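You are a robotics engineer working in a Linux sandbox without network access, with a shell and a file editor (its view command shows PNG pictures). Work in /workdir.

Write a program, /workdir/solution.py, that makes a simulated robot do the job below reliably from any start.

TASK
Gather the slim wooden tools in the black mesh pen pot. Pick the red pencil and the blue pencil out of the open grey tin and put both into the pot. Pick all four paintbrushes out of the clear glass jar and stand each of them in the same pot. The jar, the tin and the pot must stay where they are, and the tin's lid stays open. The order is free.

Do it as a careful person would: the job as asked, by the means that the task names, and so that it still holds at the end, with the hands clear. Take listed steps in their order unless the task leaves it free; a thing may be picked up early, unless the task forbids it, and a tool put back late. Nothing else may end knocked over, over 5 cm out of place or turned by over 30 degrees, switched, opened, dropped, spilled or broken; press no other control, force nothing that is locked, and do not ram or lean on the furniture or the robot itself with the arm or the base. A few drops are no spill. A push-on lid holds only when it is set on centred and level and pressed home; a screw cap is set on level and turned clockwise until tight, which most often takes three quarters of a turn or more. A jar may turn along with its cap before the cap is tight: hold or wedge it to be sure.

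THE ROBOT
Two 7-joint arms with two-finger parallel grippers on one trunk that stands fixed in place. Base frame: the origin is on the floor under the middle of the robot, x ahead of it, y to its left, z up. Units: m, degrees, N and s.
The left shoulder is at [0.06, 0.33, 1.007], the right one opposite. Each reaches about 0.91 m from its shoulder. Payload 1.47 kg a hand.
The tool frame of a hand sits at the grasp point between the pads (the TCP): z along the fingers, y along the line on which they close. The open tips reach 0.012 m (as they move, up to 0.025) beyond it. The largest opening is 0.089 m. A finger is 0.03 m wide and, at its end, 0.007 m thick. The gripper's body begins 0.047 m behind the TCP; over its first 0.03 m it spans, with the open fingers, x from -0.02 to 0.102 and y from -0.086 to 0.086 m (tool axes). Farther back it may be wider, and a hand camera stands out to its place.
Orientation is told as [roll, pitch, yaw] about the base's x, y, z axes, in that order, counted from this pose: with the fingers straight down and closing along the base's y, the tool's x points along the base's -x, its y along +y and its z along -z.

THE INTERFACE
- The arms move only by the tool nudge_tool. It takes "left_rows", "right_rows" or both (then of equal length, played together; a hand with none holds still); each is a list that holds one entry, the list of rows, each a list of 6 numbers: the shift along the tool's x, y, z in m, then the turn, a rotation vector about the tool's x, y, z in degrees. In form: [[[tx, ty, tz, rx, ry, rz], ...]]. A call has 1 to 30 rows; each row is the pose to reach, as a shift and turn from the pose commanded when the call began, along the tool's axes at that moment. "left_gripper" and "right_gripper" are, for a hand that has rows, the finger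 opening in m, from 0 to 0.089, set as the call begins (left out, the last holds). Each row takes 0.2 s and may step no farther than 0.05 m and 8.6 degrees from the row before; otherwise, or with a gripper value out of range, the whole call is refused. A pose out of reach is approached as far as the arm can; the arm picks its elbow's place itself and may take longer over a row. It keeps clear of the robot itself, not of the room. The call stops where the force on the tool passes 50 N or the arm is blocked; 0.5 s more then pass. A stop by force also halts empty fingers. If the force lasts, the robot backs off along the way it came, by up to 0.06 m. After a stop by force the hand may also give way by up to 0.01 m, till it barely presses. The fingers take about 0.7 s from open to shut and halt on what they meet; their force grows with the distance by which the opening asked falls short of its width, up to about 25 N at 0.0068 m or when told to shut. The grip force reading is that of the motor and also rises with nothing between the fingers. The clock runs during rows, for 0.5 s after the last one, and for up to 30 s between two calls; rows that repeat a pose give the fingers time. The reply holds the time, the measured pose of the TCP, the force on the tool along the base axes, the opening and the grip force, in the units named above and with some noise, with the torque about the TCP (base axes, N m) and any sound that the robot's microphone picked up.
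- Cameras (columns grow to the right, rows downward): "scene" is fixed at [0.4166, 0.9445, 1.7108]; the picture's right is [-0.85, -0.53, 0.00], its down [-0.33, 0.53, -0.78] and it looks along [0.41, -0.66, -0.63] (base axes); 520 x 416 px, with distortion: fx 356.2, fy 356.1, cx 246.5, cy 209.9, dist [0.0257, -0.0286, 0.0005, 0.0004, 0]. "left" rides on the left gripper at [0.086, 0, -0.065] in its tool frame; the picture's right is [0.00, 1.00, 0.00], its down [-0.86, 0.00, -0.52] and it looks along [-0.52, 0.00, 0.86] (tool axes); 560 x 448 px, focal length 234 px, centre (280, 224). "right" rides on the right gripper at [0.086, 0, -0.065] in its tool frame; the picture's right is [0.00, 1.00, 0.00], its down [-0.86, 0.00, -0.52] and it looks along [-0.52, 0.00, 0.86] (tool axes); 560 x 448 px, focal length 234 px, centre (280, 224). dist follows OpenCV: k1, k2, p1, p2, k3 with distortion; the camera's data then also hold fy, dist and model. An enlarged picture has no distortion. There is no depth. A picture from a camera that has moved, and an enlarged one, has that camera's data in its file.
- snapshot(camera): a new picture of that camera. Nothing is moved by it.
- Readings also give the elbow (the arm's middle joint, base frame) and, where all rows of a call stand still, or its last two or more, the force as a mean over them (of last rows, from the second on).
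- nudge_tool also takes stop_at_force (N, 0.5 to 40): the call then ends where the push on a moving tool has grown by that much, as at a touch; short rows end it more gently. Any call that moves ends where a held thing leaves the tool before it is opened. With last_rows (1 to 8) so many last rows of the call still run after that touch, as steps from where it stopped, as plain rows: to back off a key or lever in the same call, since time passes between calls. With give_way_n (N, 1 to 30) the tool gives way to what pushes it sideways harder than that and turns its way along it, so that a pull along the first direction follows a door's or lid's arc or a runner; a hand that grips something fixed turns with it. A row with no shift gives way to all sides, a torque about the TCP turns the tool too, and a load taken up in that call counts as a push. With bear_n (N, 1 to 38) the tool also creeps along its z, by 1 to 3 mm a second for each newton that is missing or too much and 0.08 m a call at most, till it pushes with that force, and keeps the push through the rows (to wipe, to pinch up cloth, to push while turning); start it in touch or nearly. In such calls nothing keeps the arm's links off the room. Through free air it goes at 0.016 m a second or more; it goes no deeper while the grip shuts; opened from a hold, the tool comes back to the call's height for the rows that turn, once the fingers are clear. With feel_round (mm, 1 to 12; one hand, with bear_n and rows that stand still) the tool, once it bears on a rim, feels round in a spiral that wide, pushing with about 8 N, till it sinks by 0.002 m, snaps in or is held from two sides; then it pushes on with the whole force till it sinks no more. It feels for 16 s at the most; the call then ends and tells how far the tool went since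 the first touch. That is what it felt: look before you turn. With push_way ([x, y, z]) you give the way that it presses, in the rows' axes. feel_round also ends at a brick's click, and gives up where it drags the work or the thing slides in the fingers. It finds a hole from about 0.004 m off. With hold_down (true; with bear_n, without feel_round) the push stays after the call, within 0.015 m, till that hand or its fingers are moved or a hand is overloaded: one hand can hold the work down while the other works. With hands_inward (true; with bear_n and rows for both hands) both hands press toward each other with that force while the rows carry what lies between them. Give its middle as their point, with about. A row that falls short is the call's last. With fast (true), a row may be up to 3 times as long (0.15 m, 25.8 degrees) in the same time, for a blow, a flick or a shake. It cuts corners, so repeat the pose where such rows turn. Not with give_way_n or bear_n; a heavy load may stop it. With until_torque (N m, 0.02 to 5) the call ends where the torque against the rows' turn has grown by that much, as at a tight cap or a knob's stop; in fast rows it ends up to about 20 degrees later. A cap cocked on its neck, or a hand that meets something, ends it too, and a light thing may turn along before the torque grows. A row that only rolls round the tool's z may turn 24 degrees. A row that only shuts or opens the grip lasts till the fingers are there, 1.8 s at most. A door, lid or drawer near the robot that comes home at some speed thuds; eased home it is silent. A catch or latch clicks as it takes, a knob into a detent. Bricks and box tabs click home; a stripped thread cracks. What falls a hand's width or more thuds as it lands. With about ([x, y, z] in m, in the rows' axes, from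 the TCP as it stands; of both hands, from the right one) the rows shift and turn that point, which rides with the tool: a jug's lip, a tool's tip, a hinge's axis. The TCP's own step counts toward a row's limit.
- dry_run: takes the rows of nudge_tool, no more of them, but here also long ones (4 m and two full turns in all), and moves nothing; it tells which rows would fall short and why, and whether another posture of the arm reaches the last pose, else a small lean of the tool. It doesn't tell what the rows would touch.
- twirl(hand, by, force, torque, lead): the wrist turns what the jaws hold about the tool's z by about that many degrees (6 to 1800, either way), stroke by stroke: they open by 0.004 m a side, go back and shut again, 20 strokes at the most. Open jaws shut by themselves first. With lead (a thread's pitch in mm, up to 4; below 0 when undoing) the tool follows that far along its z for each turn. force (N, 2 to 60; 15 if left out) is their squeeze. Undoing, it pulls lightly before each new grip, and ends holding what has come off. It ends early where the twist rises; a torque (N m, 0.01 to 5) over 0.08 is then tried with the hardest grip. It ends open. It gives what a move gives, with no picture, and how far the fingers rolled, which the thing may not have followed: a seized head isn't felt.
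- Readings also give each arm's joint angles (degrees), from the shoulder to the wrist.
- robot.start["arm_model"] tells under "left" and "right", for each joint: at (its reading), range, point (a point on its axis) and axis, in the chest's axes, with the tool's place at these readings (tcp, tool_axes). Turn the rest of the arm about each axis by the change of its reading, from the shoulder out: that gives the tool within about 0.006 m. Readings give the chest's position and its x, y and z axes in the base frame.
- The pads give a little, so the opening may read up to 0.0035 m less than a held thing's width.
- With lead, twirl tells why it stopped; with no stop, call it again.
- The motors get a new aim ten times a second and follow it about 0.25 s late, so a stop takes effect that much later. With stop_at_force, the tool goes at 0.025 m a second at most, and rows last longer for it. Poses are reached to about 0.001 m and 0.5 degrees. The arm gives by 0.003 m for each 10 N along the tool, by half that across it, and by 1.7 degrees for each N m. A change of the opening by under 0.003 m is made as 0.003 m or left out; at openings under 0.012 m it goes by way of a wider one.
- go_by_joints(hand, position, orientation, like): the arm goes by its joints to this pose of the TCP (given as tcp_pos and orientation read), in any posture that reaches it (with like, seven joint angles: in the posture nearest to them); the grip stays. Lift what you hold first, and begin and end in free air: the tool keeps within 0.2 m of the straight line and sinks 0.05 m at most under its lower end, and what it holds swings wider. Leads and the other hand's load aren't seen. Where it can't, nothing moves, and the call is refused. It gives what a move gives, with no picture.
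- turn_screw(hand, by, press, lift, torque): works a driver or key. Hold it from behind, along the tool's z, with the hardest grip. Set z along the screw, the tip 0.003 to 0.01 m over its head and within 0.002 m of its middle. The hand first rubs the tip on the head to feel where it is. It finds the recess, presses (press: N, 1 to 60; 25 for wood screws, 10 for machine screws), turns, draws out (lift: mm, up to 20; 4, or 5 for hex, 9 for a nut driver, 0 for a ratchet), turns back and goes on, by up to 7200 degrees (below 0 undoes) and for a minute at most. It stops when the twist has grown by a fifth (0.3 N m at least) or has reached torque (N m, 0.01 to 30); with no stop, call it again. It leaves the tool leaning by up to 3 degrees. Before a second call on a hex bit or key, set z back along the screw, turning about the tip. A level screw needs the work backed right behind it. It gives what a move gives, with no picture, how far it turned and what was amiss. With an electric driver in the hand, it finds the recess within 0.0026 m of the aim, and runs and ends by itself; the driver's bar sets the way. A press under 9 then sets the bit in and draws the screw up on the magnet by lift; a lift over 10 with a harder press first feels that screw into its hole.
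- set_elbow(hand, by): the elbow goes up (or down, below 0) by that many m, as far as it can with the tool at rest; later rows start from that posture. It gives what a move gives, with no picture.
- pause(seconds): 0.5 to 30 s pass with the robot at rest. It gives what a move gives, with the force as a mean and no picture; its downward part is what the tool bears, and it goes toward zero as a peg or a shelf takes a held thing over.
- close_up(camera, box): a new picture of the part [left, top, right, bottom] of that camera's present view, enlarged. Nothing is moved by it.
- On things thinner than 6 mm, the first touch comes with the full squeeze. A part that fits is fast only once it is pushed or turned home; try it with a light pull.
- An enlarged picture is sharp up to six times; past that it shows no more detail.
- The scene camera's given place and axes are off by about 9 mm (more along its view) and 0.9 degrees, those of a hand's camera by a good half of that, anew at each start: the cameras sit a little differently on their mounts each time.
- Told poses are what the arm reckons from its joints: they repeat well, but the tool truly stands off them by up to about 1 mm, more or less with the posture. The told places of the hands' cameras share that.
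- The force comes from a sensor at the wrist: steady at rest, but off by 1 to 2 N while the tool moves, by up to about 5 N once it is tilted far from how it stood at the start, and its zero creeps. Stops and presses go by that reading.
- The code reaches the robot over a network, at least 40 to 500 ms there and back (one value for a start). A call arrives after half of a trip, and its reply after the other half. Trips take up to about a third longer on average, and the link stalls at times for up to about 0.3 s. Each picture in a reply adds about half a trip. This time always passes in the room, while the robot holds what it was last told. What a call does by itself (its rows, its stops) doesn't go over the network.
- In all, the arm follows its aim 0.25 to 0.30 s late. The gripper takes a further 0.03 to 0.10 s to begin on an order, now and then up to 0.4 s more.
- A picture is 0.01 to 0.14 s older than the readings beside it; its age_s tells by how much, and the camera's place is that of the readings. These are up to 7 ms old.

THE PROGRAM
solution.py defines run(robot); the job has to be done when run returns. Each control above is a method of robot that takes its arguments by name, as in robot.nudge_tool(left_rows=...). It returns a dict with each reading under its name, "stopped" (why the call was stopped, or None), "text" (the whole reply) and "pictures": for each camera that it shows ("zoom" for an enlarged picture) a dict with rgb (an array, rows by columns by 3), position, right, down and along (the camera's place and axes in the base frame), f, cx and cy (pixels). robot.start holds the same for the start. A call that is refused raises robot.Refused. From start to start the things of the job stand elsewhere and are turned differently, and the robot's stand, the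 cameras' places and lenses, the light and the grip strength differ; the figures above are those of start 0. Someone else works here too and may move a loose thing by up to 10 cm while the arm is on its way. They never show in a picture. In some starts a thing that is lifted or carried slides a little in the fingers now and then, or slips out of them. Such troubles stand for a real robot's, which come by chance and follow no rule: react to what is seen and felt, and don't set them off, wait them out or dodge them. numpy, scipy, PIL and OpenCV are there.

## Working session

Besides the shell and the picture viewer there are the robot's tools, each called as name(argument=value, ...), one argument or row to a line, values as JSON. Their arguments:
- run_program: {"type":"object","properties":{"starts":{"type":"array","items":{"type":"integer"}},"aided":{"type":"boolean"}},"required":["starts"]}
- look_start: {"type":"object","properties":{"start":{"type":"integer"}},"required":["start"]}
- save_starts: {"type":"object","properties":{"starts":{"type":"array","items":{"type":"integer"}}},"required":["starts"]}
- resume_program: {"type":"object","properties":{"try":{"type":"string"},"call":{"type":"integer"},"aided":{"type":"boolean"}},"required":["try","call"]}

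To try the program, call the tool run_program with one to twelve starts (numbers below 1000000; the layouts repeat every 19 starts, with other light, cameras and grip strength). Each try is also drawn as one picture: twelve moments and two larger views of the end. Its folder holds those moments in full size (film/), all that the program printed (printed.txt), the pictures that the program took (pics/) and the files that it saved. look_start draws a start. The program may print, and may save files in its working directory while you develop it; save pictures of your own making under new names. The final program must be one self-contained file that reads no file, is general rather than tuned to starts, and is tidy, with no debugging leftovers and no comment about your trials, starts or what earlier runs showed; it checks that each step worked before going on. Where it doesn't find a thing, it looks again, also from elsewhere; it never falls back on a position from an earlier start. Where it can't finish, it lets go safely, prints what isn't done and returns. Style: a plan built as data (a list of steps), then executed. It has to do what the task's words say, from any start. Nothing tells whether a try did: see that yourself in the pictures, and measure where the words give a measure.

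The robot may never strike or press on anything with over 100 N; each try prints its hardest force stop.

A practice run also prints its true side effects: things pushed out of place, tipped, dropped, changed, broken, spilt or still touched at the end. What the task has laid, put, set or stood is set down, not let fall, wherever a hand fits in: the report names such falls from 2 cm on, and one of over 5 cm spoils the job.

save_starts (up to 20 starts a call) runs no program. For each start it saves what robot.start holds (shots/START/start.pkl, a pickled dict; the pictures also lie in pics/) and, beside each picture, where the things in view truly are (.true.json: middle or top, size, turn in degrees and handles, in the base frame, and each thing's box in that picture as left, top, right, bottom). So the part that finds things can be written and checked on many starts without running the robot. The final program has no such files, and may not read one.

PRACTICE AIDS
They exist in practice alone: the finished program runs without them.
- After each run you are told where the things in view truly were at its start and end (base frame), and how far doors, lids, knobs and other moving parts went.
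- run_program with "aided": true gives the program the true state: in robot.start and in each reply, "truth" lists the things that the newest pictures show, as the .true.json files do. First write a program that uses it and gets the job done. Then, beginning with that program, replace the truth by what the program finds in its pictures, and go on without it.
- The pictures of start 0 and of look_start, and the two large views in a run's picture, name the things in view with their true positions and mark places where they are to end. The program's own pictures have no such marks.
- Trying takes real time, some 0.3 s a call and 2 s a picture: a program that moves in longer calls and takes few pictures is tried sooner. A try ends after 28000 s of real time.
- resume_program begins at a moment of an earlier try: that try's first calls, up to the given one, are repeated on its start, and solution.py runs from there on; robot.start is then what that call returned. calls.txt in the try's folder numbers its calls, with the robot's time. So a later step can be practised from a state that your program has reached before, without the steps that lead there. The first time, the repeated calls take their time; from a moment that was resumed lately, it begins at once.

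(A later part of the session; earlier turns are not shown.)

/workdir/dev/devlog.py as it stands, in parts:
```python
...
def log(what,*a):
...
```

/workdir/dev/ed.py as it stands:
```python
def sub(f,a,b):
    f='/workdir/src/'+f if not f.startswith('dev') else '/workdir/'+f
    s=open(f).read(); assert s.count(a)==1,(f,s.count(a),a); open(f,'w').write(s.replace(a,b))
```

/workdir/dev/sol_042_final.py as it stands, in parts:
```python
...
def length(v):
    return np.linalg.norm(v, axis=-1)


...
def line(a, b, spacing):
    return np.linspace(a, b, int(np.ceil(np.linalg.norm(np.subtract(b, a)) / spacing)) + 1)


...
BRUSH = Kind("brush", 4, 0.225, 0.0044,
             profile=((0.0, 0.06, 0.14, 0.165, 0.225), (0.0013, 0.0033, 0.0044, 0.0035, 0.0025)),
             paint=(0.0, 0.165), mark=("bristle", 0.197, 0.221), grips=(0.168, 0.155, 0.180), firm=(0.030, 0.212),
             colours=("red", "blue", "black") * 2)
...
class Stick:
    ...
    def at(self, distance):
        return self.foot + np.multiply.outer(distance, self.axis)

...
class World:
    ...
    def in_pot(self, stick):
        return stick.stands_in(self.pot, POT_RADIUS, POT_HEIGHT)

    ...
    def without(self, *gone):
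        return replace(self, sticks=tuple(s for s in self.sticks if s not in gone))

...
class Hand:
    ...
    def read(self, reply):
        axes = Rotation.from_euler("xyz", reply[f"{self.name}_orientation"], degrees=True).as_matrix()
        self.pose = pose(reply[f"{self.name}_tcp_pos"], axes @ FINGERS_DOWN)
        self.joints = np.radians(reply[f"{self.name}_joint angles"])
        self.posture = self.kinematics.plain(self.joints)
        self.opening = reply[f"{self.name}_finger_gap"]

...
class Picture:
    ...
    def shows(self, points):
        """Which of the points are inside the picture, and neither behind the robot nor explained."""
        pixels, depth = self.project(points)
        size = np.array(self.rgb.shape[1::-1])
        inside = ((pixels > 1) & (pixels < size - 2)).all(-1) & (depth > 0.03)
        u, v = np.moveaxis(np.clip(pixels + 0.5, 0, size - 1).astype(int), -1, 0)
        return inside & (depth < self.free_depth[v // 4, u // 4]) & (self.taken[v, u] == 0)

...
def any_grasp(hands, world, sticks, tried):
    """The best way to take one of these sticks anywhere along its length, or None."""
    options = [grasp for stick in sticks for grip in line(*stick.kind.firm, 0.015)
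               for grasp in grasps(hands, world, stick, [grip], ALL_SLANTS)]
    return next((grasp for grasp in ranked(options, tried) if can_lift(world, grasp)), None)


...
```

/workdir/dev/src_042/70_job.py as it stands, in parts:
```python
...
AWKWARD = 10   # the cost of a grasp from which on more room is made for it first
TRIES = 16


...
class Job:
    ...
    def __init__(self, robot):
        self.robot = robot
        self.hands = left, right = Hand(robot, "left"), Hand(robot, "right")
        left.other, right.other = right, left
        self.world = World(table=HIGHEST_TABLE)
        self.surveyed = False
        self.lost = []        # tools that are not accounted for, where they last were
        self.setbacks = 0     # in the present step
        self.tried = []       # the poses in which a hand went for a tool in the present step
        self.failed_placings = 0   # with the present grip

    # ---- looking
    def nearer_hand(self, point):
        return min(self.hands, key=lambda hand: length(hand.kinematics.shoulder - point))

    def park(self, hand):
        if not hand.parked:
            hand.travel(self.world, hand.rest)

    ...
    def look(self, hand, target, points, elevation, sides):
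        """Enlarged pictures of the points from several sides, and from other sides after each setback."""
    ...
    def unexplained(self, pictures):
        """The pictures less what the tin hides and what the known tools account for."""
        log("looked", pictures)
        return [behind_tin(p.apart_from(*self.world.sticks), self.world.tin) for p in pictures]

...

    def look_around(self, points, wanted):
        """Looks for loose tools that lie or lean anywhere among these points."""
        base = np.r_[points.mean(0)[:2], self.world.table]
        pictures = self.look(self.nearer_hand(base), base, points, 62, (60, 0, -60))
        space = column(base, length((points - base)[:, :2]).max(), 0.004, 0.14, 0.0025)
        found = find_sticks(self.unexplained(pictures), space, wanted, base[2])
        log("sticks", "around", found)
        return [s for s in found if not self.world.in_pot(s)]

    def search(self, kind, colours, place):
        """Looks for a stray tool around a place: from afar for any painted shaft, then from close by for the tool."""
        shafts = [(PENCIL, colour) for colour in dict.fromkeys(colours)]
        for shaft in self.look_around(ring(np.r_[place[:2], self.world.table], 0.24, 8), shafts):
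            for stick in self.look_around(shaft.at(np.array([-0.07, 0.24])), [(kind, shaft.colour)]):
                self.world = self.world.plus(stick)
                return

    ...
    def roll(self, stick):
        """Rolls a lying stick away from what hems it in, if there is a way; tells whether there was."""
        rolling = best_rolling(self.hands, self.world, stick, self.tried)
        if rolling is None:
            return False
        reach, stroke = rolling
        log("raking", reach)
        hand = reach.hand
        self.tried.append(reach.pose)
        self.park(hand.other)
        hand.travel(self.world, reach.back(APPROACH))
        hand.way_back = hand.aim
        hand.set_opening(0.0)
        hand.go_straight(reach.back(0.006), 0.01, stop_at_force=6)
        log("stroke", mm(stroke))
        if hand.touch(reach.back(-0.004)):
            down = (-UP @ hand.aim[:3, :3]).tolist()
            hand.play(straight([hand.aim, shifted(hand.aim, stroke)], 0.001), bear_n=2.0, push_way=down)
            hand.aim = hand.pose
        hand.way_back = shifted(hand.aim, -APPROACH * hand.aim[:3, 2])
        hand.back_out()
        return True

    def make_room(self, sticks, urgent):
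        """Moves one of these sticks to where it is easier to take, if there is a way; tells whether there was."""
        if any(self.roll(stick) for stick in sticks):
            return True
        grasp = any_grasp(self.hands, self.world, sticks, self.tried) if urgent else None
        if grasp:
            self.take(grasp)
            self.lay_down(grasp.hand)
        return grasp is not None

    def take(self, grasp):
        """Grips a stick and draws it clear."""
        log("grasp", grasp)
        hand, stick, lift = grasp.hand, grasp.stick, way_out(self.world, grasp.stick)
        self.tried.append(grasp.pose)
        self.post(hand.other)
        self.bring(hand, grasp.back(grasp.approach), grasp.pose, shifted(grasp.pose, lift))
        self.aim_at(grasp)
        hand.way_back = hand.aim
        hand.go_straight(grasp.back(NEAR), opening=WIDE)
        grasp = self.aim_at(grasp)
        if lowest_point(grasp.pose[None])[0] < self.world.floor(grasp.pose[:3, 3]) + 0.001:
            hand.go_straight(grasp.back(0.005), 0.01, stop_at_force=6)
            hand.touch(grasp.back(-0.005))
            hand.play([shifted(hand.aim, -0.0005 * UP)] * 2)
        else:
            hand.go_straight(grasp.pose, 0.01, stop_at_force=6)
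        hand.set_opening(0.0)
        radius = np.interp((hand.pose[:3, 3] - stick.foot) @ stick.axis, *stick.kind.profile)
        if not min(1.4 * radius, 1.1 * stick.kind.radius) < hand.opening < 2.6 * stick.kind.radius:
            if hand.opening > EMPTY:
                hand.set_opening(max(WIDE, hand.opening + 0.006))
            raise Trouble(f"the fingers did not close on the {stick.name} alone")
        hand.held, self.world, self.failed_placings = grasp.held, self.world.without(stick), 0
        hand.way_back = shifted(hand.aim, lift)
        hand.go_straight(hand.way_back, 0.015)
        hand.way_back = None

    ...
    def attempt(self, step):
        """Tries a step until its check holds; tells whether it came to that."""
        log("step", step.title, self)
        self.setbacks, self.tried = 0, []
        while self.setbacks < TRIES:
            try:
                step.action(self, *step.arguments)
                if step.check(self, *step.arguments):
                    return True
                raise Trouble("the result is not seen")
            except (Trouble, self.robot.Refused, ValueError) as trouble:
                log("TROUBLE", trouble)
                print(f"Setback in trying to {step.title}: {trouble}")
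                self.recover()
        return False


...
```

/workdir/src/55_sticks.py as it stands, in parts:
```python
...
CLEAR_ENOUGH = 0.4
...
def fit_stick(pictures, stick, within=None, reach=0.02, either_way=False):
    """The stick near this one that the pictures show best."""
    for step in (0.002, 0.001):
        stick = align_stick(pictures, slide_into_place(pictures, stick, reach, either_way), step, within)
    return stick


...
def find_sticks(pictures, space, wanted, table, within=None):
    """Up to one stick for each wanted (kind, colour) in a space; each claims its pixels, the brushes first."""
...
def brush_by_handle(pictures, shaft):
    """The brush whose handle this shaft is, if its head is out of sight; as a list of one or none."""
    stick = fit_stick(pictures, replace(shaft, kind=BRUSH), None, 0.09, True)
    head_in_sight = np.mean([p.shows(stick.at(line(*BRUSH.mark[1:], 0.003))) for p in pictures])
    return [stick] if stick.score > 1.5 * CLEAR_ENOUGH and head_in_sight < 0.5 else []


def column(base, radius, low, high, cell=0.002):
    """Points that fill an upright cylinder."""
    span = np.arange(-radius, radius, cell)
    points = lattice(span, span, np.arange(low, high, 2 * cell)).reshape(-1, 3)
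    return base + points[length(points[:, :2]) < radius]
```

```bash
cd /workdir; cat src/55_sticks.py; cat dev/t_181b.py; cat dev/t_181.py
```

```text
# ---------------------------------------------------------------- finding pencils and brushes

CLEAR_ENOUGH = 0.4


def stripe_score(pictures, material, stations, radii, feet, axes):
    """How well a stripe of a material shows at these stations on each line, from 0 to 1."""
    radius = radii[:, None]
    points = feet[:, None] + stations[:, None] * axes[:, None]
    total, weight = 0.0, 0.0
    for p in pictures:
        pixels, step = sideways(p, points, axes[:, None])
        edge = radius + 0.001 + 1.5 * p.range / p.f
        left, right, *inside = (pick(p.maps[material], pixels + step * offset)
                                for offset in (-edge, edge, -0.6 * radius, 0.0, 0.6 * radius))
        ridge = np.mean(inside, 0) - 0.4 * np.minimum(left, right) - 0.3 * (left + right)   # it may have one neighbour
        side_on = length(np.cross(unit(points - p.camera[:3, 3]), axes[:, None]))
        share = p.shows(points) * side_on * radii / radii.sum()
        total, weight = total + (ridge * share).sum(1), weight + share.sum(1)
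    return total / np.maximum(weight, 0.3 * min(len(pictures), 3))


def paint_score(pictures, kind, colour, feet, axes):
    stations = np.linspace(kind.paint[0] + 0.004, kind.paint[1] - 0.004, 24)
    return stripe_score(pictures, colour, stations, np.interp(stations, *kind.profile), feet, axes)


def head_score(pictures, feet, axes):
    material, begin, end = BRUSH.mark
    stations = np.linspace(begin + 0.002, end - 0.002, 6)
    return stripe_score(pictures, material, stations, np.linspace(0.0035, 0.002, 6), feet, axes)


def stick_score(pictures, kind, colour, feet, axes):
    """The shafts of pencils and brushes are much alike, and run together in a bunch; the heads stand apart."""
    paint = paint_score(pictures, kind, colour, feet, axes)
    return paint + 0.4 * head_score(pictures, feet, axes) if kind is BRUSH else paint


def slide_into_place(pictures, stick, reach, either_way=False, doubt=0.0):
    """The stick moved along its own line to where its ends are seen; each millimetre of that costs `doubt`."""
    kind, cell = stick.kind, 0.001
    marks = np.arange(-reach - 0.02, kind.length + reach + 0.02, cell)
    points = stick.at(marks)[:, None]

    def profile(material):
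        def ridge(p):
            pixels, step = sideways(p, points, stick.axis)
            left, middle, right = (pick(p.maps[material], pixels + step * k * 0.007) for k in (-1, 0, 1))
            return middle - np.minimum(left, right) - 0.3
        return average(pictures, points, ridge, 0.5 * len(pictures))

    own = np.arange(-0.02, kind.length + 0.02, cell)
    painted = (own > kind.paint[0]) & (own < kind.paint[1])
    material, begin, end = kind.mark
    templates = [(profile(stick.colour), np.where(painted, 1.0, -1.0)),
                 (profile(material), 2.0 * ((own > begin) & (own < end)))]
    fits = np.array([sum(np.correlate(seen, template[::way], "valid") for seen, template in templates)
                     for way in ((1, -1) if either_way else (1,))])
    fits -= doubt * np.abs(np.arange(fits.shape[1]) - reach / cell)
    way, shift = np.unravel_index(np.argmax(fits), np.shape(fits))
    return replace(stick, foot=stick.at(shift * cell - reach + way * kind.length), axis=stick.axis * (1 - 2 * way))


def align_stick(pictures, stick, step, within=None):
    """The stick moved sideways onto the shaft that the pictures show, square to `within` if that is given."""
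    ways = np.array(across(stick.axis) if within is None else [unit(np.cross(within, stick.axis))])
    neck = stick.at(stick.kind.paint[1])

    def lines(values):
        feet = stick.foot + values[:, :len(ways)] @ ways
        return feet, unit(neck + values[:, len(ways):] @ ways - feet)
    best, score = climb(lambda v: stick_score(pictures, stick.kind, stick.colour, *lines(v)),
                        np.zeros(2 * len(ways)), np.full(2 * len(ways), step), 3)
    (foot,), (axis,) = lines(best[None])
    return replace(stick, foot=foot, axis=axis, score=score)


def fit_stick(pictures, stick, within=None, reach=0.02, either_way=False):
    """The stick near this one that the pictures show best."""
    for step in (0.002, 0.001):
        stick = align_stick(pictures, slide_into_place(pictures, stick, reach, either_way), step, within)
    return stick


def fit_in_hand(picture, hand, slide, others):
    """How the stick now lies between the pads, in the tool frame; it may have swung there, and slid this far."""
    held, pads = hand.held, UP * (fingertip(hand.opening) - 0.008)
    grip = (pads - held.foot) @ held.axis
    swings, depths = lattice(np.arange(-60, 60.1, 1.0), np.arange(-0.016, 0.0161, 0.002), [0]).reshape(-1, 3).T[:2]
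    axes = Rotation.from_rotvec(np.outer(swings, [0, 1, 0]), degrees=True).apply(held.axis)
    feet = held.at(grip) + np.outer(depths, UP) - grip * axes
    feet, axes = carry(hand.pose, feet), axes @ hand.pose[:3, :3].T
    alone = picture.apart_from(*[other for other in others if other.colour == held.colour])
    seen = np.mean([paint_score([p], held.kind, held.colour, feet, axes) for p in (picture, alone)], 0)
    best = (seen - 0.002 * np.abs(swings) - 10 * np.abs(depths)).argmax()
    stick = align_stick([picture], replace(held, foot=feet[best], axis=axes[best]), 0.002, hand.pose[:3, 1])
    stick = slide_into_place([alone], stick, slide, doubt=0.15)
    return align_stick([picture], stick, 0.001, hand.pose[:3, 1]).moved(np.linalg.inv(hand.pose))


def likely_lines(points, weights, count):
    """Lines through many of the points, as (a point, direction); the best first."""
    chance = np.random.default_rng(0)
    for _ in range(count):
        if len(points) < 12:
            return
        some = chance.permutation(len(points))[:1500]
        a, b = points[chance.choice(some, (2, 600))]
        apart = length(b - a) > 0.03
        if not apart.any():
            return
        a, ways = a[apart], unit((b - a)[apart])
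        offsets = points[some] - a[:, None]
        along = np.einsum("lpi,li->lp", offsets, ways)
        near = ((offsets ** 2).sum(-1) - along ** 2 < 0.004 ** 2) & (np.abs(along) < 0.15)
        best = (near @ weights[some]).argmax()
        members = points[some][near[best]]
        centre = members.mean(0)
        way = np.linalg.svd(members - centre, full_matrices=False)[2][0]
        yield centre, way
        rest = (length(np.cross(points - centre, way)) > 0.007) | (length(points - centre) > 0.15)
        points, weights = points[rest], weights[rest]


def cloud(pictures, space, material):
    """The points of a space at which the pictures agree best that there is this material, and their votes."""
    seen = np.array([p.sample(p.maps[material], space) for p in pictures])
    some = seen.sum(0) > 0.6 * min(2, len(pictures))
    space, seen = space[some], seen[:, some]
    shown = np.array([p.shows(space) for p in pictures])
    votes = (seen * shown).sum(0) / np.maximum(shown.sum(0), min(2, len(pictures)))
    likely = votes > max(0.45, np.sort(votes)[-4000:].min(initial=1))
    return space[likely], votes[likely]


def brush_guesses(pictures, colour, handles, heads):
    """Brushes on the best of many lines from a cloud of handle points to a cloud of bristle points."""
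    if not len(handles[0]) or not len(heads[0]):
        return []
    chance = np.random.default_rng(0)
    low, high = (points[chance.choice(len(points), 30000, p=votes ** 6 / (votes ** 6).sum())]
                 for points, votes in (handles, heads))
    apart = np.flatnonzero(np.abs(length(high - low) - 0.13) < 0.06)[:1500]
    if not len(apart):
        return []
    axes = unit(high[apart] - low[apart])
    feet = high[apart] - np.mean(BRUSH.mark[1:]) * axes
    best = np.argsort(-stick_score(pictures, BRUSH, colour, feet, axes))[:2]
    return [Stick(BRUSH, colour, feet[i], axes[i]) for i in best]


def convincing(pictures, stick):
    feet, axes = stick.foot[None], stick.axis[None]
    paint, head = paint_score(pictures, stick.kind, stick.colour, feet, axes)[0], head_score(pictures, feet, axes)[0]
    log("fit", stick, paint, head)
    return paint > CLEAR_ENOUGH and (stick.kind is PENCIL or head > 0.25)


def likely_sticks(pictures, space, kind, colour, within):
    """Sticks of this kind and colour that the pictures show in a space; several may be the same one."""
    points, votes = shafts = cloud(pictures, space, colour)
    if kind is BRUSH:
        guesses = brush_guesses(pictures, colour, shafts, cloud(pictures, space, "bristle"))
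        fits = [fit_stick(pictures, guess, within) for guess in guesses]
    else:
        fits = [fit_stick(pictures, Stick(kind, colour, centre - way * kind.length / 2, way), within, 0.09, True)
                for centre, way in likely_lines(points, votes ** 3, 2)]
    return [stick for stick in fits if convincing(pictures, stick)]


def find_sticks(pictures, space, wanted, table, within=None):
    """Up to one stick for each wanted (kind, colour) in a space; each claims its pixels, the brushes first."""
    found = []
    for kind in (BRUSH, PENCIL):
        colours = [colour for sort, colour in wanted if sort is kind]
        for _ in range(kind.count):
            fits = [stick for colour in dict.fromkeys(colours)
                    for stick in likely_sticks(pictures, space, kind, colour, within)
                    if min(stick.foot[2], stick.top[2]) > table - 0.012]
            if not fits:
                break
            best = max(fits, key=lambda stick: stick.score)
            found.append(best)
            colours.remove(best.colour)
            pictures = [p.apart_from(best) for p in pictures]
    return found


def brush_by_handle(pictures, shaft):
    """The brush whose handle this shaft is, if its head is out of sight; as a list of one or none."""
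    stick = fit_stick(pictures, replace(shaft, kind=BRUSH), None, 0.09, True)
    head_in_sight = np.mean([p.shows(stick.at(line(*BRUSH.mark[1:], 0.003))) for p in pictures])
    return [stick] if stick.score > 1.5 * CLEAR_ENOUGH and head_in_sight < 0.5 else []


def column(base, radius, low, high, cell=0.002):
    """Points that fill an upright cylinder."""
    span = np.arange(-radius, radius, cell)
    points = lattice(span, span, np.arange(low, high, 2 * cell)).reshape(-1, 3)
    return base + points[length(points[:, :2]) < radius]
exec(open('/workdir/dev/t_181.py').read())
pot=np.array([.747,.133,table]); jar=np.array([.625,-.21,table]); tin=tin_poses(np.array([[.621,.27,-1.]]),table)[0]
def pics_of(ns):
    dl=[data(n) for n in ns]; out=[]
    post=dl[-1]['position']
    hl,ho=(L,Rh) if post[1]<0 else (Rh,L)
    setpose(ho,dl[-1],0.022)
    for d in dl:
        h=ho if d is dl[-1] else hl
        setpose(h,d,0.022); out.append(Picture(d,h,0.33 if h is hl else 0.42))
    return out
potted=tuple(find_sticks([behind_tin(p,tin) for p in pics_of((436,438,440,441))],column(pot,0.11,0.03,0.22),sorts(PENCIL,BRUSH),table))
W=World(table,pot,jar,tin,potted); W=replace(W,sticks=tuple(W.potted))
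for s in W.sticks: print(sdesc(s))
def un(ps): return [behind_tin(p.apart_from(*W.sticks),tin) for p in ps]
# groups of four pictures that end with the posted hand's picture
groups=[NS[i-3:i+1] for i in range(3,len(NS)) if NS[i]==NS[i-1]+1 and NS[i]>415 and NS[i-1]>NS[i-2]+1 and NS[i-2]>NS[i-3]+1]
if __name__=='__main__':
  print(len(groups))
  n=0
  for g in groups:
    d=data(g[0])
    ps=pics_of(g); c=np.array([.69,.07,table])
    if d['f']<420 or not all(p.project(c[None])[0].min()>60 and p.project(c[None])[0].max()<480 for p in ps[:3]): continue
    n+=1
    if n>14: break
    ps=un(ps); space=column(c,0.155,0.004,0.14,0.0025)
    shaft=find_sticks(ps,space,[(PENCIL,'black')],table); b=find_sticks(ps,space,[(BRUSH,'black')],table)
    print(g,'brush:',[sdesc(s) for s in b])
    for s in shaft:
        st=fit_stick(ps,replace(s,kind=BRUSH),None,0.09,True)
        print('     by handle',sdesc(st),'head in sight %.2f'%np.mean([p.shows(st.at(line(*BRUSH.mark[1:],0.003))) for p in ps]),'head %.2f'%head_score(ps,st.foot[None],st.axis[None])[0])
s=open('/workdir/dev/t_161.py').read().split("if __name__")[0].replace('shots/161','shots/181').replace('041_start161','044_start181')
sv=sorted(int(f.split('/')[-1][:3]) for f in __import__('glob').glob('/workdir/runs/044_start181/pics/0[0-9][0-9]_[lr]*.png') if not f.split('/')[-1].startswith('000'))
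s=s.replace('((L,(4,6,9,11,15)),(Rh,(19,21,24,26,30)))','((L,%s),(Rh,%s))'%(sv[:5],sv[5:10]))
exec(s)
NS=sorted(int(os.path.basename(f).split('_')[0]) for f in glob.glob(D+'*zoom.json'))
calls=[l.split() for l in open('runs/044_start181/calls.txt')]
CU=[(int(c[0]),float(c[1])) for c in calls if c[3]=='close_up']
```

```bash
cd /workdir; cat src/60_choose.py; cat dev/xbuild.sh; cat dev/x_resume.py; cat dev/build.sh
```

```text
# ---------------------------------------------------------------- choosing grasps and places

FINGER_THICKNESS = 0.007
PAD_WIDTH, PAD_SHORT = 0.032, 0.001       # the pads end this far short of the tips
WIDE, SHUT, LOOSE = 0.015, 0.008, 0.022   # finger openings: round a tool, on it, and to let it go
EMPTY = 0.002                             # shut fingers that read less than this hold nothing
APPROACH, NEAR, RETREAT, HOVER = 0.13, 0.05, 0.09, 0.05
GOOD_SLANTS, ALL_SLANTS = range(-12, 37, 12), range(-60, 61, 12)   # of the fingers toward a stick's foot


@dataclass(frozen=True, eq=False)
class Reach:
    """A pose for a hand, with the stick as it then is in the room and in the tool frame."""
    hand: Hand
    pose: np.ndarray
    posture: np.ndarray
    stick: Stick
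    held: Stick
    cost: float

    def back(self, distance):
        """The pose this far back along the fingers."""
        return shifted(self.pose, -distance * self.pose[:3, 2])

    @cached_property
    def approach(self):
        """How far back along the fingers the arm gets, up to the distance from which it likes to go in."""
        return next((d for d in (APPROACH, 0.09, NEAR) if self.hand.can_come(self, self.back(d))), 0.0)

    def corrected(self, held, shift):
        """The same for a stick that lies otherwise in the hand and a place that has shifted."""
        T = shifted(self.pose, shift) @ hold_frame(self.held) @ np.linalg.inv(hold_frame(held))
        return replace(self, pose=T, stick=held.moved(T), held=held)

    def over_rim(self, height):
        """The pose drawn out of the pot until the stick's foot is this high over the rim."""
        return shifted(self.pose, way_up(self.stick) * (POT_HEIGHT - POT_FLOOR + height))


def cost_after(tried, reach):
    """A pose like those that were tried in vain costs more."""
    return reach.cost + 2 * sum(length(step_between(T, reach.pose) / np.repeat([0.01, 20], 3)) < 1 for T in tried)


def way_up(stick):
    """The way up from a place in the pot, per unit of height; steep, so that the foot passes the mouth's middle."""
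    way = stick.axis + 1.4 * UP
    return way / way[2]


def hold_frame(held):
    return frame(held.foot, [0, 1, 0], held.axis)


def all_round(stick, held, step):
    """The tool poses, all round the stick's axis, in which it lies in the hand as `held` does."""
    rolls = np.array([pose(0 * UP, turn(UP, roll)) for roll in range(0, 360, step)])
    return frame(stick.foot, across(stick.axis)[0], stick.axis) @ rolls @ np.linalg.inv(hold_frame(held))


def swept(shape, way, distances):
    """The balls of a shape at each of these distances along a way."""
    return np.vstack([shape + np.r_[distance * way, 0] for distance in distances])


def crowding(world, shapes, give):
    """What it costs to take up this room. Vessels are kept clear of; loose tools may yield by `give`."""
    vessels = replace(world, sticks=()).room(shapes, table=False)
    tools = World(sticks=world.sticks).room(shapes, table=False)
    cost = 300 * lack(vessels, 0.008) + 300 * lack(tools, 0.004) + 500 * lack(tools, 0.0)
    return np.where((vessels > 0.002) & (tools > -give), cost, np.inf)


def pinching(world, poses):
    """What it costs that other things come near the space between the open pads, where they would be gripped too."""
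    between = balls(lattice([-0.01, 0.01], [0.0], fingertip(SHUT) - np.array([0.007, 0.02, 0.035])), WIDE / 2)
    costs = np.where(replace(world, sticks=()).room(placed(poses, between), table=False) > 0, 0.0, np.inf)
    if not world.sticks:
        return costs
    others = placed(np.linalg.inv(poses), np.vstack([stick.balls() for stick in world.sticks]))[..., :3]
    gap = box_distance(others - UP * (fingertip(SHUT) - 0.035), [PAD_WIDTH / 2, WIDE / 2, 0.035]).min(1)
    return costs + np.where(gap > 0.0015, 1500 * lack(gap, 0.007), np.inf)


def easiest(hand, world, poses, costs, count):
    """Of the cheapest poses, those that the arm reaches: (cost, index, posture), the best first."""
    facing = poses[:, :3, 2] @ unit((poses[0, :3, 3] - hand.kinematics.shoulder) * [1, 1, 0] - 0.4 * UP)
    chosen = np.argsort(costs - 2 * facing)[:count]
    postures, strain = hand.kinematics.postures(poses[chosen])
    arm = world.room(arm_balls(hand.kinematics, postures)[:, 7:])
    total = costs[chosen] + strain + np.where(arm > 0.01, 50 * lack(arm, 0.04), np.inf)
    return [(total[i], chosen[i], postures[i]) for i in np.argsort(total) if np.isfinite(total[i])]


def holds(stick, grip, slants, bites):
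    """Ways for a stick to lie between the pads, with the tips this far past its axis: (held stick, cost)."""
    for slant, bite, way in itertools.product(slants, bites, (1, -1)):
        sin, cos = np.sin(np.radians(slant)), np.cos(np.radians(slant))
        axis = np.array([way * cos, 0, -sin])
        depth = fingertip(SHUT) - (bite - PAD_WIDTH / 2 * abs(sin)) / cos
        contact = (bite - PAD_SHORT) / max(abs(sin) * cos, 0.01)
        cost = 400 * lack(contact, 0.022) + 250 * lack(bite, 0.012) + 25 * abs(grip - stick.kind.grips[0]) + (way < 0)
        pinched_at = grip + np.sign(sin) * lack(contact, PAD_WIDTH / cos) / 2
        if stick.kind.firm[0] <= pinched_at <= stick.kind.firm[1]:
            yield replace(stick, foot=depth * UP - grip * axis, axis=axis), cost


def lowest_point(poses):
    """The height of the lowest part of an open hand at each pose."""
    outer = WIDE / 2 + FINGER_THICKNESS
    tips = balls(lattice([-PAD_WIDTH / 2, PAD_WIDTH / 2], [-outer, outer], [fingertip(WIDE)]), 0.0)
    return (placed(poses, np.vstack([tips, hand_balls(WIDE)])) @ [0, 0, 1, -1]).min(1)


def way_out(world, stick):
    """The shift that takes a stick clear of everything around it."""
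    standing = world.in_jar(stick) or world.in_pot(stick)
    way = stick.axis * np.sign(stick.axis[2]) if standing else UP
    distances = np.arange(0.05, 0.27 if standing else 0.13, 0.01)
    room = world.without(stick).room(placed([pose(d * way, np.eye(3)) for d in distances], stick.balls()))
    room = room[:max(1, np.cumprod(standing | (room > 0.002)).sum())]   # it is not lifted into what overhangs it
    tight = room[:-1] < min(MARGIN, room.max())
    return way * distances[np.flatnonzero(np.r_[True, tight])[-1]]


def grasp_poses(world, stick, grip, slants):
    """Poses in which the open fingers are round a stick this far from its foot: (pose, held stick, cost)."""
    spot, open_hand = stick.at(grip), swept(hand_balls(WIDE), -UP, (0, 0.035))
    around, flat = world.without(stick).near(spot, 0.22), world.is_low(spot)
    for held, cost in holds(stick, grip, slants, [stick.kind.radius] if flat else [0.005, 0.007, 0.010, 0.014]):
        poses = all_round(stick, held, 2 if flat else 6)
        height = lowest_point(poses) - world.floor(spot)
        fits = (poses[:, 2, 2] < 0.1) & (height > 0.002)
        if flat:
            poses[:, 2, 3] -= height
            body_clear = World(world.floor(spot)).room(placed(poses, open_hand[open_hand[:, 3] > 0.01])) > 0.008
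            fits = (poses[:, 2, 2] < 0) & (np.abs(poses[:, 2, 1]) < 0.16) & body_clear
        if fits.any():
            poses = poses[fits]
            costs = (cost + flat * 25 * np.abs(poses[:, 2, 1]) + pinching(around, poses)
                     + crowding(around, placed(poses, open_hand), -0.002 if flat else 0.004))
            yield from ((T, held, c) for T, c in zip(poses, costs) if np.isfinite(c))


def grasps(hands, world, stick, grips, slants=GOOD_SLANTS):
    """Ways to take a stick at these distances from its foot, the best first."""
    options = [option for grip in grips for option in grasp_poses(world, stick, grip, slants)]
    if not options:
        return []
    poses, helds, costs = zip(*options)
    found = [Reach(hand, poses[i], posture, stick, helds[i], cost + 3 * lack(hand.side * stick.foot[1], 0.1))
             for hand in hands
             for cost, i, posture in easiest(hand, world, np.array(poses), np.array(costs), 250)]
    return sorted(found, key=lambda reach: reach.cost)


def into_the_open(world, stick):
    """The sideways shift that takes a lying stick to where the hand has more room for it."""
    def gain(way):
        shifts = np.outer(np.arange(0.0, 0.065, 0.002), way)
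        spots = balls(stick.middle + shifts, 0.0)[:, None]
        vessels, tools = replace(world, sticks=()), World(sticks=world.without(stick).sticks)
        room = np.minimum(np.minimum(vessels.room(spots, table=False), 3 * tools.room(spots, table=False)), 0.06)
        return shifts[np.cumprod(np.diff(room) > 0.0005).sum()]
    side = unit(np.cross(stick.axis, UP))
    return max(gain(side), gain(-side), key=length)


def rolling_poses(stick, way):
    """Poses with shut fingertips on a lying stick: (pose, how far it rolls this way under them, cost)."""
    corners = lattice([-PAD_WIDTH / 2, PAD_WIDTH / 2], [-FINGER_THICKNESS, FINGER_THICKNESS], [fingertip(0.0)])
    radius, closings = stick.kind.radius, (way, -way, stick.axis, -stick.axis)
    for lean, aside, closing in itertools.product(range(0, 40, 4), (0.0, -0.2, 0.2, -0.4, 0.4), closings):
        sin, cos = np.sin(np.radians(lean)), np.cos(np.radians(lean))
        T = frame(0 * UP, closing, aside * stick.axis - cos * UP - sin * way)
        tips = carry(T, corners.reshape(4, 3))
        low, rear, span = tips[:, 2].min(), (tips @ way).min(), np.ptp(tips @ way)
        along = tips[tips[:, 2] < low + 0.001].mean(0) @ stick.axis
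        for overlap in np.arange(0.002, span - 0.004, 0.0015):
            rise = (radius - sin * (span - overlap)) / cos   # of the tips' lowest edge over the stick's axis
            roll = min(overlap + radius * sin, (rise + radius - 0.001) / max(sin, 0.01))
            if roll > 0.002:
                shift = stick.middle + (rise - low) * UP - (rear + overlap) * way - along * stick.axis
                yield shifted(T, shift), roll, 0.15 * lean + 6 * abs(aside)


def best_rolling(hands, world, stick, tried):
    """How to roll a lying stick into the open: (reach, stroke), or None. It goes half as far as the hand."""
    shift = into_the_open(world, stick)
    if not world.is_low(stick.middle) or length(shift) < 0.008:
        return None
    way, around = unit(shift), world.without(stick).near(stick.middle, 0.25)
    if around.tin is not None:   # the stick shows better than the wall where the wall cannot be
        overlap = lack(World(tin=around.tin).room(stick.balls(), False), 0)
        around = replace(around, tin=shifted(around.tin, -way * overlap))
    shape = hand_balls(0.0)
    shape[shape[:, 2] > fingertip(0.0) - 0.012, 3] -= 0.002   # the very tips may touch a wall
    poses, rolls, costs = (np.array(column) for column in zip(*rolling_poses(stick, way)))
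    strokes = np.outer(2 * np.minimum(rolls, length(shift)), way)
    free = [around.room(placed(poses, shape) + part * balls(strokes, 0.0)[:, None], False) > 0.002
            for part in (0.25, 0.5, 0.75, 1)]
    strokes *= np.cumprod(free, 0).mean(0)[:, None]
    alone = World(sticks=around.sticks).room(placed(poses, hand_balls(0.0)), False) > 0.0015
    costs += crowding(around, placed(poses, swept(shape, -UP, (0, 0.03))), 0.0)
    costs += np.where(alone & free[0], 400 * lack(length(strokes), 0.045), np.inf)
    found = [(Reach(hand, poses[i], posture, stick, None, cost), strokes[i])
             for hand in hands for cost, i, posture in easiest(hand, world, poses, costs, 150)]
    found.sort(key=lambda pair: cost_after(tried, pair[0]))
    return next(((reach, stroke) for reach, stroke in found if reach.approach == APPROACH), None)


def slots(world, stick):
    """The best places for a stick in the pot, leaning so that it has little left to settle: (stick, cost)."""
    bottom = world.pot + UP * (POT_FLOOR + 0.003)
    feet = np.vstack([ring(bottom, 0.031 - np.interp(0.0, *stick.kind.profile), 24), ring(bottom, 0.016, 8)])
    mouths = world.pot + UP * POT_HEIGHT + ring(0 * UP, 0.025, 24)
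    places = [replace(stick, foot=foot, axis=unit(mouth - foot)) for foot in feet for mouth in mouths
              if length((mouth - foot)[:2]) > 0.022]
    shapes = np.array([swept(s.balls(), way_up(s), np.arange(0.0, 0.13, 0.02)) for s in places])
    axes = np.array([s.axis for s in places])
    away = unit(axes[:, :2]) @ unit(world.pot[:2])
    footroom = World(sticks=world.sticks).room(shapes[:, ::len(stick.balls())], table=False)
    costs = (25 * (axes[:, 2] - axes[:, 2].min()) + 1.5 * (1 - away) + 700 * lack(footroom, 0.010)
             + crowding(replace(world, pot=None), shapes, 0.008))
    return [(places[i], costs[i]) for i in np.argsort(costs)[:70] if np.isfinite(costs[i])]


def placings(hand, world, held, places):
    """Ways for a hand to stand the stick that it holds in one of these places, the best first."""
    leaving, coming = swept(hand_balls(LOOSE), -UP, (0, 0.035)), hand_balls(SHUT)
    around = world.near(world.pot + UP * 0.15, 0.22)
    eye = lookout(hand.other, world)
    sight = level(azimuth_of(world.pot - eye))
    options = []
    for place, cost in places:
        poses = all_round(place, held, 15)
        poses = poses[(poses[:, 2, 2] < 0.0) & (np.abs(poses[:, :3, 1] @ sight) > 0.45)]
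        if len(poses):
            above = [placed(poses, coming) + np.r_[height * way_up(place), 0] for height in (0.025, 0.05)]
            unseen = hidden(place.at(np.arange(0.0, 0.11, 0.02)), eye, placed(poses, coming[coming[:, 3] > 0.008]))
            costs = (cost + crowding(around, np.hstack([placed(poses, leaving)] + above), 0.002)
                     + 3 * lack(np.abs(poses[:, :3, 1] @ sight), 0.75) + 3 * unseen)
            options += [(T, place, c) for T, c in zip(poses, costs) if np.isfinite(c)]
    if not options:
        return
    poses, sticks, costs = zip(*options)
    for cost, i, posture in easiest(hand, world, np.array(poses), np.array(costs), 200)[:40]:
        reach = Reach(hand, poses[i], posture, sticks[i], held, cost)
        if hand.can_come(reach, reach.over_rim(HOVER)) and hand.can_go(reach, reach.back(RETREAT)):
            yield reach


def layings(hand, world):
    """Poses in which a hand lays the stick that it holds on the free table between jar and tin, the best first."""
    half, sideways = hand.held.kind.length / 2, unit(np.cross(world.tin[:3, 3] - world.jar, UP))
    away = sideways * np.sign(sideways @ world.jar)
    sticks = [replace(hand.held, foot=spot + (aside + half * abs(axis @ away)) * away - half * axis, axis=axis)
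              for spot in line(world.jar, world.tin[:3, 3], 0.04) + 0.006 * UP
              for aside in (-0.05, 0, 0.05) for axis in ring(0 * UP, 1, 8)]
    poses = np.vstack([all_round(stick, hand.held, 15) for stick in sticks])
    poses = poses[poses[:, 2, 2] < -0.45]
    poses[:, 2, 3] += lack(lowest_point(poses), world.table + 0.002)
    room = world.room(placed(poses, hand.shape()), table=False)
    beyond = ((poses @ np.r_[hand.held.middle, 1])[:, :3] - world.jar) @ away
    costs = np.where(room > 0.002, 200 * lack(room, 0.04), np.inf) + 10 * np.abs(poses[:, 2, 1]) + 40 * np.abs(beyond)
    return [poses[i] for _, i, _ in easiest(hand, world, poses, costs, 200)]


def lookout(hand, world):
    """From where a hand's camera watches the pot: from its own side, past the tin's lid and the jar's brushes."""
    screens = replace(world.without(*world.potted), pot=None)
    eyes = world.pot + UP * 0.36 - 0.34 * level(azimuth_of(world.pot) - hand.side * np.array([65, 55, 80, 45, 35]))
    gaps = [screens.room(balls(line(world.pot + UP * POT_HEIGHT, eye, 0.005), 0.0), table=False) for eye in eyes]
    return eyes[np.minimum(gaps, 0.025).argmax()]


def hidden(points, eye, shapes):
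    """The share of the points that each set of balls hides from the eye."""
    offsets = shapes[:, None, :, :3] - points[:, None]
    along = np.einsum("spbi,pi->spb", offsets, unit(eye - points))
    return ((along > 0) & ((offsets ** 2).sum(-1) - along ** 2 < shapes[:, None, :, 3] ** 2)).any(-1).mean(-1)


def ranked(options, tried):
    """The grasps, the best first."""
    return sorted((replace(g, cost=cost_after(tried, g)) for g in options), key=lambda g: g.cost)


def can_lift(world, grasp):
    """Whether the hand gets to the stick and away with it; of a stray stick, also that nothing overhangs it."""
    lifted = shifted(grasp.pose, way_out(world, grasp.stick))
    shapes = placed(straight([grasp.back(grasp.approach), grasp.pose, lifted]), hand_balls(WIDE))
    overhung = world.astray(grasp.stick) and world.without(grasp.stick).room(shapes, table=False).min() < 0
    return grasp.approach > 0 and not overhung and grasp.hand.can_go(grasp, lifted)


def best_grasp(hands, world, sticks, tried):
    """The best way to take one of these sticks that also lets the hand stand it in the pot, or None."""
    places, ends, best = slots(world, sticks[0]), {}, (np.inf, None)
    for grasp in ranked([g for stick in sticks for g in grasps(hands, world, stick, stick.kind.grips)], tried):
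        if len(ends) >= 10 and best[1]:
            break
        key = (grasp.hand, *grasp.held.axis.round(2))
        if key not in ends:
            ways = placings(grasp.hand, world.without(grasp.stick), grasp.held, places)
            ends[key] = next((placing.cost for placing in ways), np.inf)
        if grasp.cost + ends[key] < best[0] and grasp.approach == APPROACH and can_lift(world, grasp):
            best = grasp.cost + ends[key], grasp
    return best[1]


def any_grasp(hands, world, sticks, tried):
    """The best way to take one of these sticks anywhere along its length, or None."""
    options = [grasp for stick in sticks for grip in line(*stick.kind.firm, 0.015)
               for grasp in grasps(hands, world, stick, [grip], ALL_SLANTS)]
    return next((grasp for grasp in ranked(options, tried) if can_lift(world, grasp)), None)
#!/bin/bash
cd /workdir; dev/build.sh; python3 - "$1" <<'P'
import sys
s=open('/workdir/solution.py').read()
s=s.replace("def run(robot):\n    try: _run",open(sys.argv[1]).read()+"def run(robot):\n    try: _run")
open('/workdir/solution.py','w').write(s)
P
python3 -m py_compile solution.py
_init=Spy.__init__
def _i(s,r):
    _init(s,r); s.start=dict(r.start); s.start['pictures']={c:r.snapshot(camera=c)['pictures'][c] for c in ('left','right')}
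Spy.__init__=_i
TRIES=7
PLAN[:]=PLAN[:1]+PLAN[4:7]+PLAN[-1:]
find_bunch=lambda pictures,table:(np.array([.63,-.21,table]),1.0)
_fetch=Job.fetch
def fetch(self,sticks): return _fetch(self,[s for s in sticks if self.world.astray(s)] or sticks)
Job.fetch=fetch
_survey=Job.survey
def survey(self):
    _survey(self); self.lost=[Stick(BRUSH,'black',np.array([.67,.04,.9]),UP)]
PLAN[0]=replace(PLAN[0],action=survey); PLAN[2:4]=[]
#!/bin/bash
# dev build (with logging) or "final" build
cd /workdir
join(){ for f in "$@"; do cat $f; printf '\n\n'; done; }
if [ "$1" = final ]; then
  join src/*.py | grep -vE '^\s*log\(' | python3 -c "
import sys,re
s=sys.stdin.read(); s=re.sub(r'\n{4,}','\n\n\n',s); print(s.rstrip())" > solution.py
else
  join src/00_head.py dev/devlog.py $(ls src/*.py | tail -n +2) dev/devtail.py > solution.py
fi
python3 -m py_compile solution.py && wc -l solution.py
```

```bash
cd /workdir; cat > /tmp/e1.py <<'P'
exec(open('/workdir/dev/ed.py').read())
sub('55_sticks.py','''    """The brush whose handle this shaft is, if its head is out of sight; as a list of one or none."""
    stick = fit_stick(pictures, replace(shaft, kind=BRUSH), None, 0.09, True)
    head_in_sight = np.mean([p.shows(stick.at(line(*BRUSH.mark[1:], 0.003))) for p in pictures])
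    return [stick] if stick.score > 1.5 * CLEAR_ENOUGH and head_in_sight < 0.5 else []
''','''    """The brush whose handle this shaft is, if its head is partly hidden; as a list of one or none."""
    stick = fit_stick(pictures, replace(shaft, kind=BRUSH), None, 0.09, True)
    head_in_sight = np.mean([p.shows(stick.at(line(*BRUSH.mark[1:], 0.003))) for p in pictures])
    log("fit", stick, head_in_sight, 0)
    return [stick] if stick.score > 1.75 * CLEAR_ENOUGH and head_in_sight < 0.8 else []
''')
sub('70_job.py','''        """Looks for loose tools that lie or lean anywhere among these points."""
        base = np.r_[points.mean(0)[:2], self.world.table]
        pictures = self.look(self.nearer_hand(base), base, points, 62, (60, 0, -60))
        space = column(base, length((points - base)[:, :2]).max(), 0.004, 0.14, 0.0025)
        found = find_sticks(self.unexplained(pictures), space, wanted, base[2])
        log("sticks", "around", found)
        return [s for s in found if not self.world.in_pot(s)]
''','''        """Looks for loose tools that lie or lean anywhere among these points, of which a shaft may be known."""
        base = np.r_[points.mean(0)[:2], self.world.table]
        pictures = self.unexplained(self.look(self.nearer_hand(base), base, points, 62, (60, 0, -60)))
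        space = column(base, length((points - base)[:, :2]).max(), 0.004, 0.14, 0.0025)
        found = find_sticks(pictures, space, wanted, base[2])
        if not found and shaft and (BRUSH, shaft.colour) in wanted:
            found = brush_by_handle(pictures, shaft)
        log("sticks", "around", found)
        return [s for s in found if not self.world.in_pot(s)]
''')
sub('70_job.py','def look_around(self, points, wanted):','def look_around(self, points, wanted, shaft=None):')
sub('70_job.py','[(kind, shaft.colour)]):','[(kind, shaft.colour)], shaft):')
sub('70_job.py','''        if any(self.roll(stick) for stick in sticks):
            return True
        grasp = any_grasp(self.hands, self.world, sticks, self.tried) if urgent else None
        if grasp:
''','''        grasp = any_grasp(self.hands, self.world, sticks, self.tried) if urgent else None
        if (self.rolls < ROLLS or (urgent and not grasp)) and any(self.roll(stick) for stick in sticks):
            return True
        if grasp:
''')
sub('70_job.py','''        self.tried.append(reach.pose)
        self.park(hand.other)
''','''        self.tried.append(reach.pose)
        self.rolls += 1
        self.park(hand.other)
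''')
sub('70_job.py','''TRIES = 16
''','''ROLLS = 3      # after so many rolls a tool is taken as it lies, if it can be
TRIES = 16
''')
sub('70_job.py','''        self.failed_placings = 0   # with the present grip
''','''        self.rolls = 0        # since a tool was last gripped in the present step
        self.failed_placings = 0   # with the present grip
''')
sub('70_job.py','''        hand.held, self.world, self.failed_placings = grasp.held, self.world.without(stick), 0
''','''        hand.held, self.world = grasp.held, self.world.without(stick)
        self.rolls = self.failed_placings = 0
''')
sub('70_job.py','self.setbacks, self.tried = 0, []','self.setbacks, self.rolls, self.tried = 0, 0, []')
P
python3 /tmp/e1.py; diff -r src dev/src_042; grep -n "fit" dev/devlog.py; sed -n 1,40p dev/t_161.py; grep -c "no room" runs/04[1-4]_*/printed.txt | grep -v ":0"; grep -n "Kind(" src/*.py
```

```text
diff -r src/55_sticks.py dev/src_042/55_sticks.py
190,197d189
< def brush_by_handle(pictures, shaft):
<     """The brush whose handle this shaft is, if its head is partly hidden; as a list of one or none."""
<     stick = fit_stick(pictures, replace(shaft, kind=BRUSH), None, 0.09, True)
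<     head_in_sight = np.mean([p.shows(stick.at(line(*BRUSH.mark[1:], 0.003))) for p in pictures])
<     log("fit", stick, head_in_sight, 0)
<     return [stick] if stick.score > 1.75 * CLEAR_ENOUGH and head_in_sight < 0.8 else []
< 
< 
diff -r src/70_job.py dev/src_042/70_job.py
11d10
< ROLLS = 3      # after so many rolls a tool is taken as it lies, if it can be
35d33
<         self.rolls = 0        # since a tool was last gripped in the present step
128,129c126,127
<     def look_around(self, points, wanted, shaft=None):
<         """Looks for loose tools that lie or lean anywhere among these points, of which a shaft may be known."""
---
>     def look_around(self, points, wanted):
>         """Looks for loose tools that lie or lean anywhere among these points."""
131c129
<         pictures = self.unexplained(self.look(self.nearer_hand(base), base, points, 62, (60, 0, -60)))
---
>         pictures = self.look(self.nearer_hand(base), base, points, 62, (60, 0, -60))
133,135c131
<         found = find_sticks(pictures, space, wanted, base[2])
<         if not found and shaft and (BRUSH, shaft.colour) in wanted:
<             found = brush_by_handle(pictures, shaft)
---
>         found = find_sticks(self.unexplained(pictures), space, wanted, base[2])
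143c139
<             for stick in self.look_around(shaft.at(np.array([-0.07, 0.24])), [(kind, shaft.colour)], shaft):
---
>             for stick in self.look_around(shaft.at(np.array([-0.07, 0.24])), [(kind, shaft.colour)]):
198d193
<         self.rolls += 1
215,216c210
<         grasp = any_grasp(self.hands, self.world, sticks, self.tried) if urgent else None
<         if (self.rolls < ROLLS or (urgent and not grasp)) and any(self.roll(stick) for stick in sticks):
---
>         if any(self.roll(stick) for stick in sticks):
217a212
>         grasp = any_grasp(self.hands, self.world, sticks, self.tried) if urgent else None
246,247c241
<         hand.held, self.world = grasp.held, self.world.without(stick)
<         self.rolls = self.failed_placings = 0
---
>         hand.held, self.world, self.failed_placings = grasp.held, self.world.without(stick), 0
402c396
<         self.setbacks, self.rolls, self.tried = 0, 0, []
---
>         self.setbacks, self.tried = 0, []
58:    elif what in('calibration','fit'): pass
exec(open('/workdir/dev/off.py').read())
from PIL import Image
class R: pass
r=R(); r.start=pickle.load(open('shots/161/start.pkl','rb'))
L,Rh=Hand(r,'left'),Hand(r,'right'); L.other,Rh.other=Rh,L
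D='runs/041_start161/pics/'
def data(n):
    f=glob.glob(D+'%03d_*.png'%n)[0]; d=json.load(open(f[:-3]+'json')); d['rgb']=np.array(Image.open(f).convert('RGB'))
    for k in('position','right','down','along'): d[k]=np.array(d[k])
    return d
def setpose(h,d,opening=None):
    h.pose=camera_pose(d)@np.linalg.inv(h.mount); h.posture=h.kinematics.postures([h.pose])[0][0]
    if opening is not None: h.opening=opening
def park(h): h.pose=h.rest; h.posture=h.kinematics.postures([h.pose])[0][0]
pics=[]
for h,ns in((L,(4,6,9,11,15)),(Rh,(19,21,24,26,30))):
    park(h.other)
    for n in ns:
        d=data(n); setpose(h,d); pics.append(Picture(d,h,0.4))
table=calibrate((L,Rh),pics)
for h in (L,Rh): h.cast=colour_cast([p for p in pics if p.hand is h],table)
print(table)
def mm(v): return np.round(1000*np.asarray(v,float)).astype(int).tolist()
def sdesc(s): return '%s %.2f foot%s mid%s lean %.0f to %.0f'%(s.name,s.score,mm(s.foot),mm(s.middle),angle_between(s.axis,UP),azimuth_of(s.axis))
def hdesc(h):
    grip=-h.foot[0]/h.axis[0]; return 'grip %.1f slant %.1f way %d depth %.1f'%(1000*grip,-np.degrees(np.arcsin(h.axis[2])),np.sign(h.axis[0]),1000*(fingertip(0.008)-h.at(grip)[2]))
if __name__=='__main__':
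  for f in sorted(glob.glob(D+'*zoom.json')):
    n=int(os.path.basename(f)[:3]); d=data(n)
    h=L if d['position'][1]>-0.1 else Rh
    p=Picture(d,h,0.35); p.robot=p.robot[:1]
    pot0=np.array([.575,-.18,table])
    if p.shows(ring(pot0+UP*POT_HEIGHT,0.04,8)).all():
        b,c=find_vessel([p],pot_score,table,around(pot0,0.03),0.002)
        print(n,mm(d['position']),mm(b),'%.2f'%c)
runs/041_start163/printed.txt:2
runs/043_start175/printed.txt:2
runs/044_start181/printed.txt:5
src/20_world.py:25:PENCIL = Kind("pencil", 2, 0.173, 0.0038, profile=((0.0, 0.159, 0.173), (0.0038, 0.0038, 0.001)),
src/20_world.py:28:BRUSH = Kind("brush", 4, 0.225, 0.0044,
```

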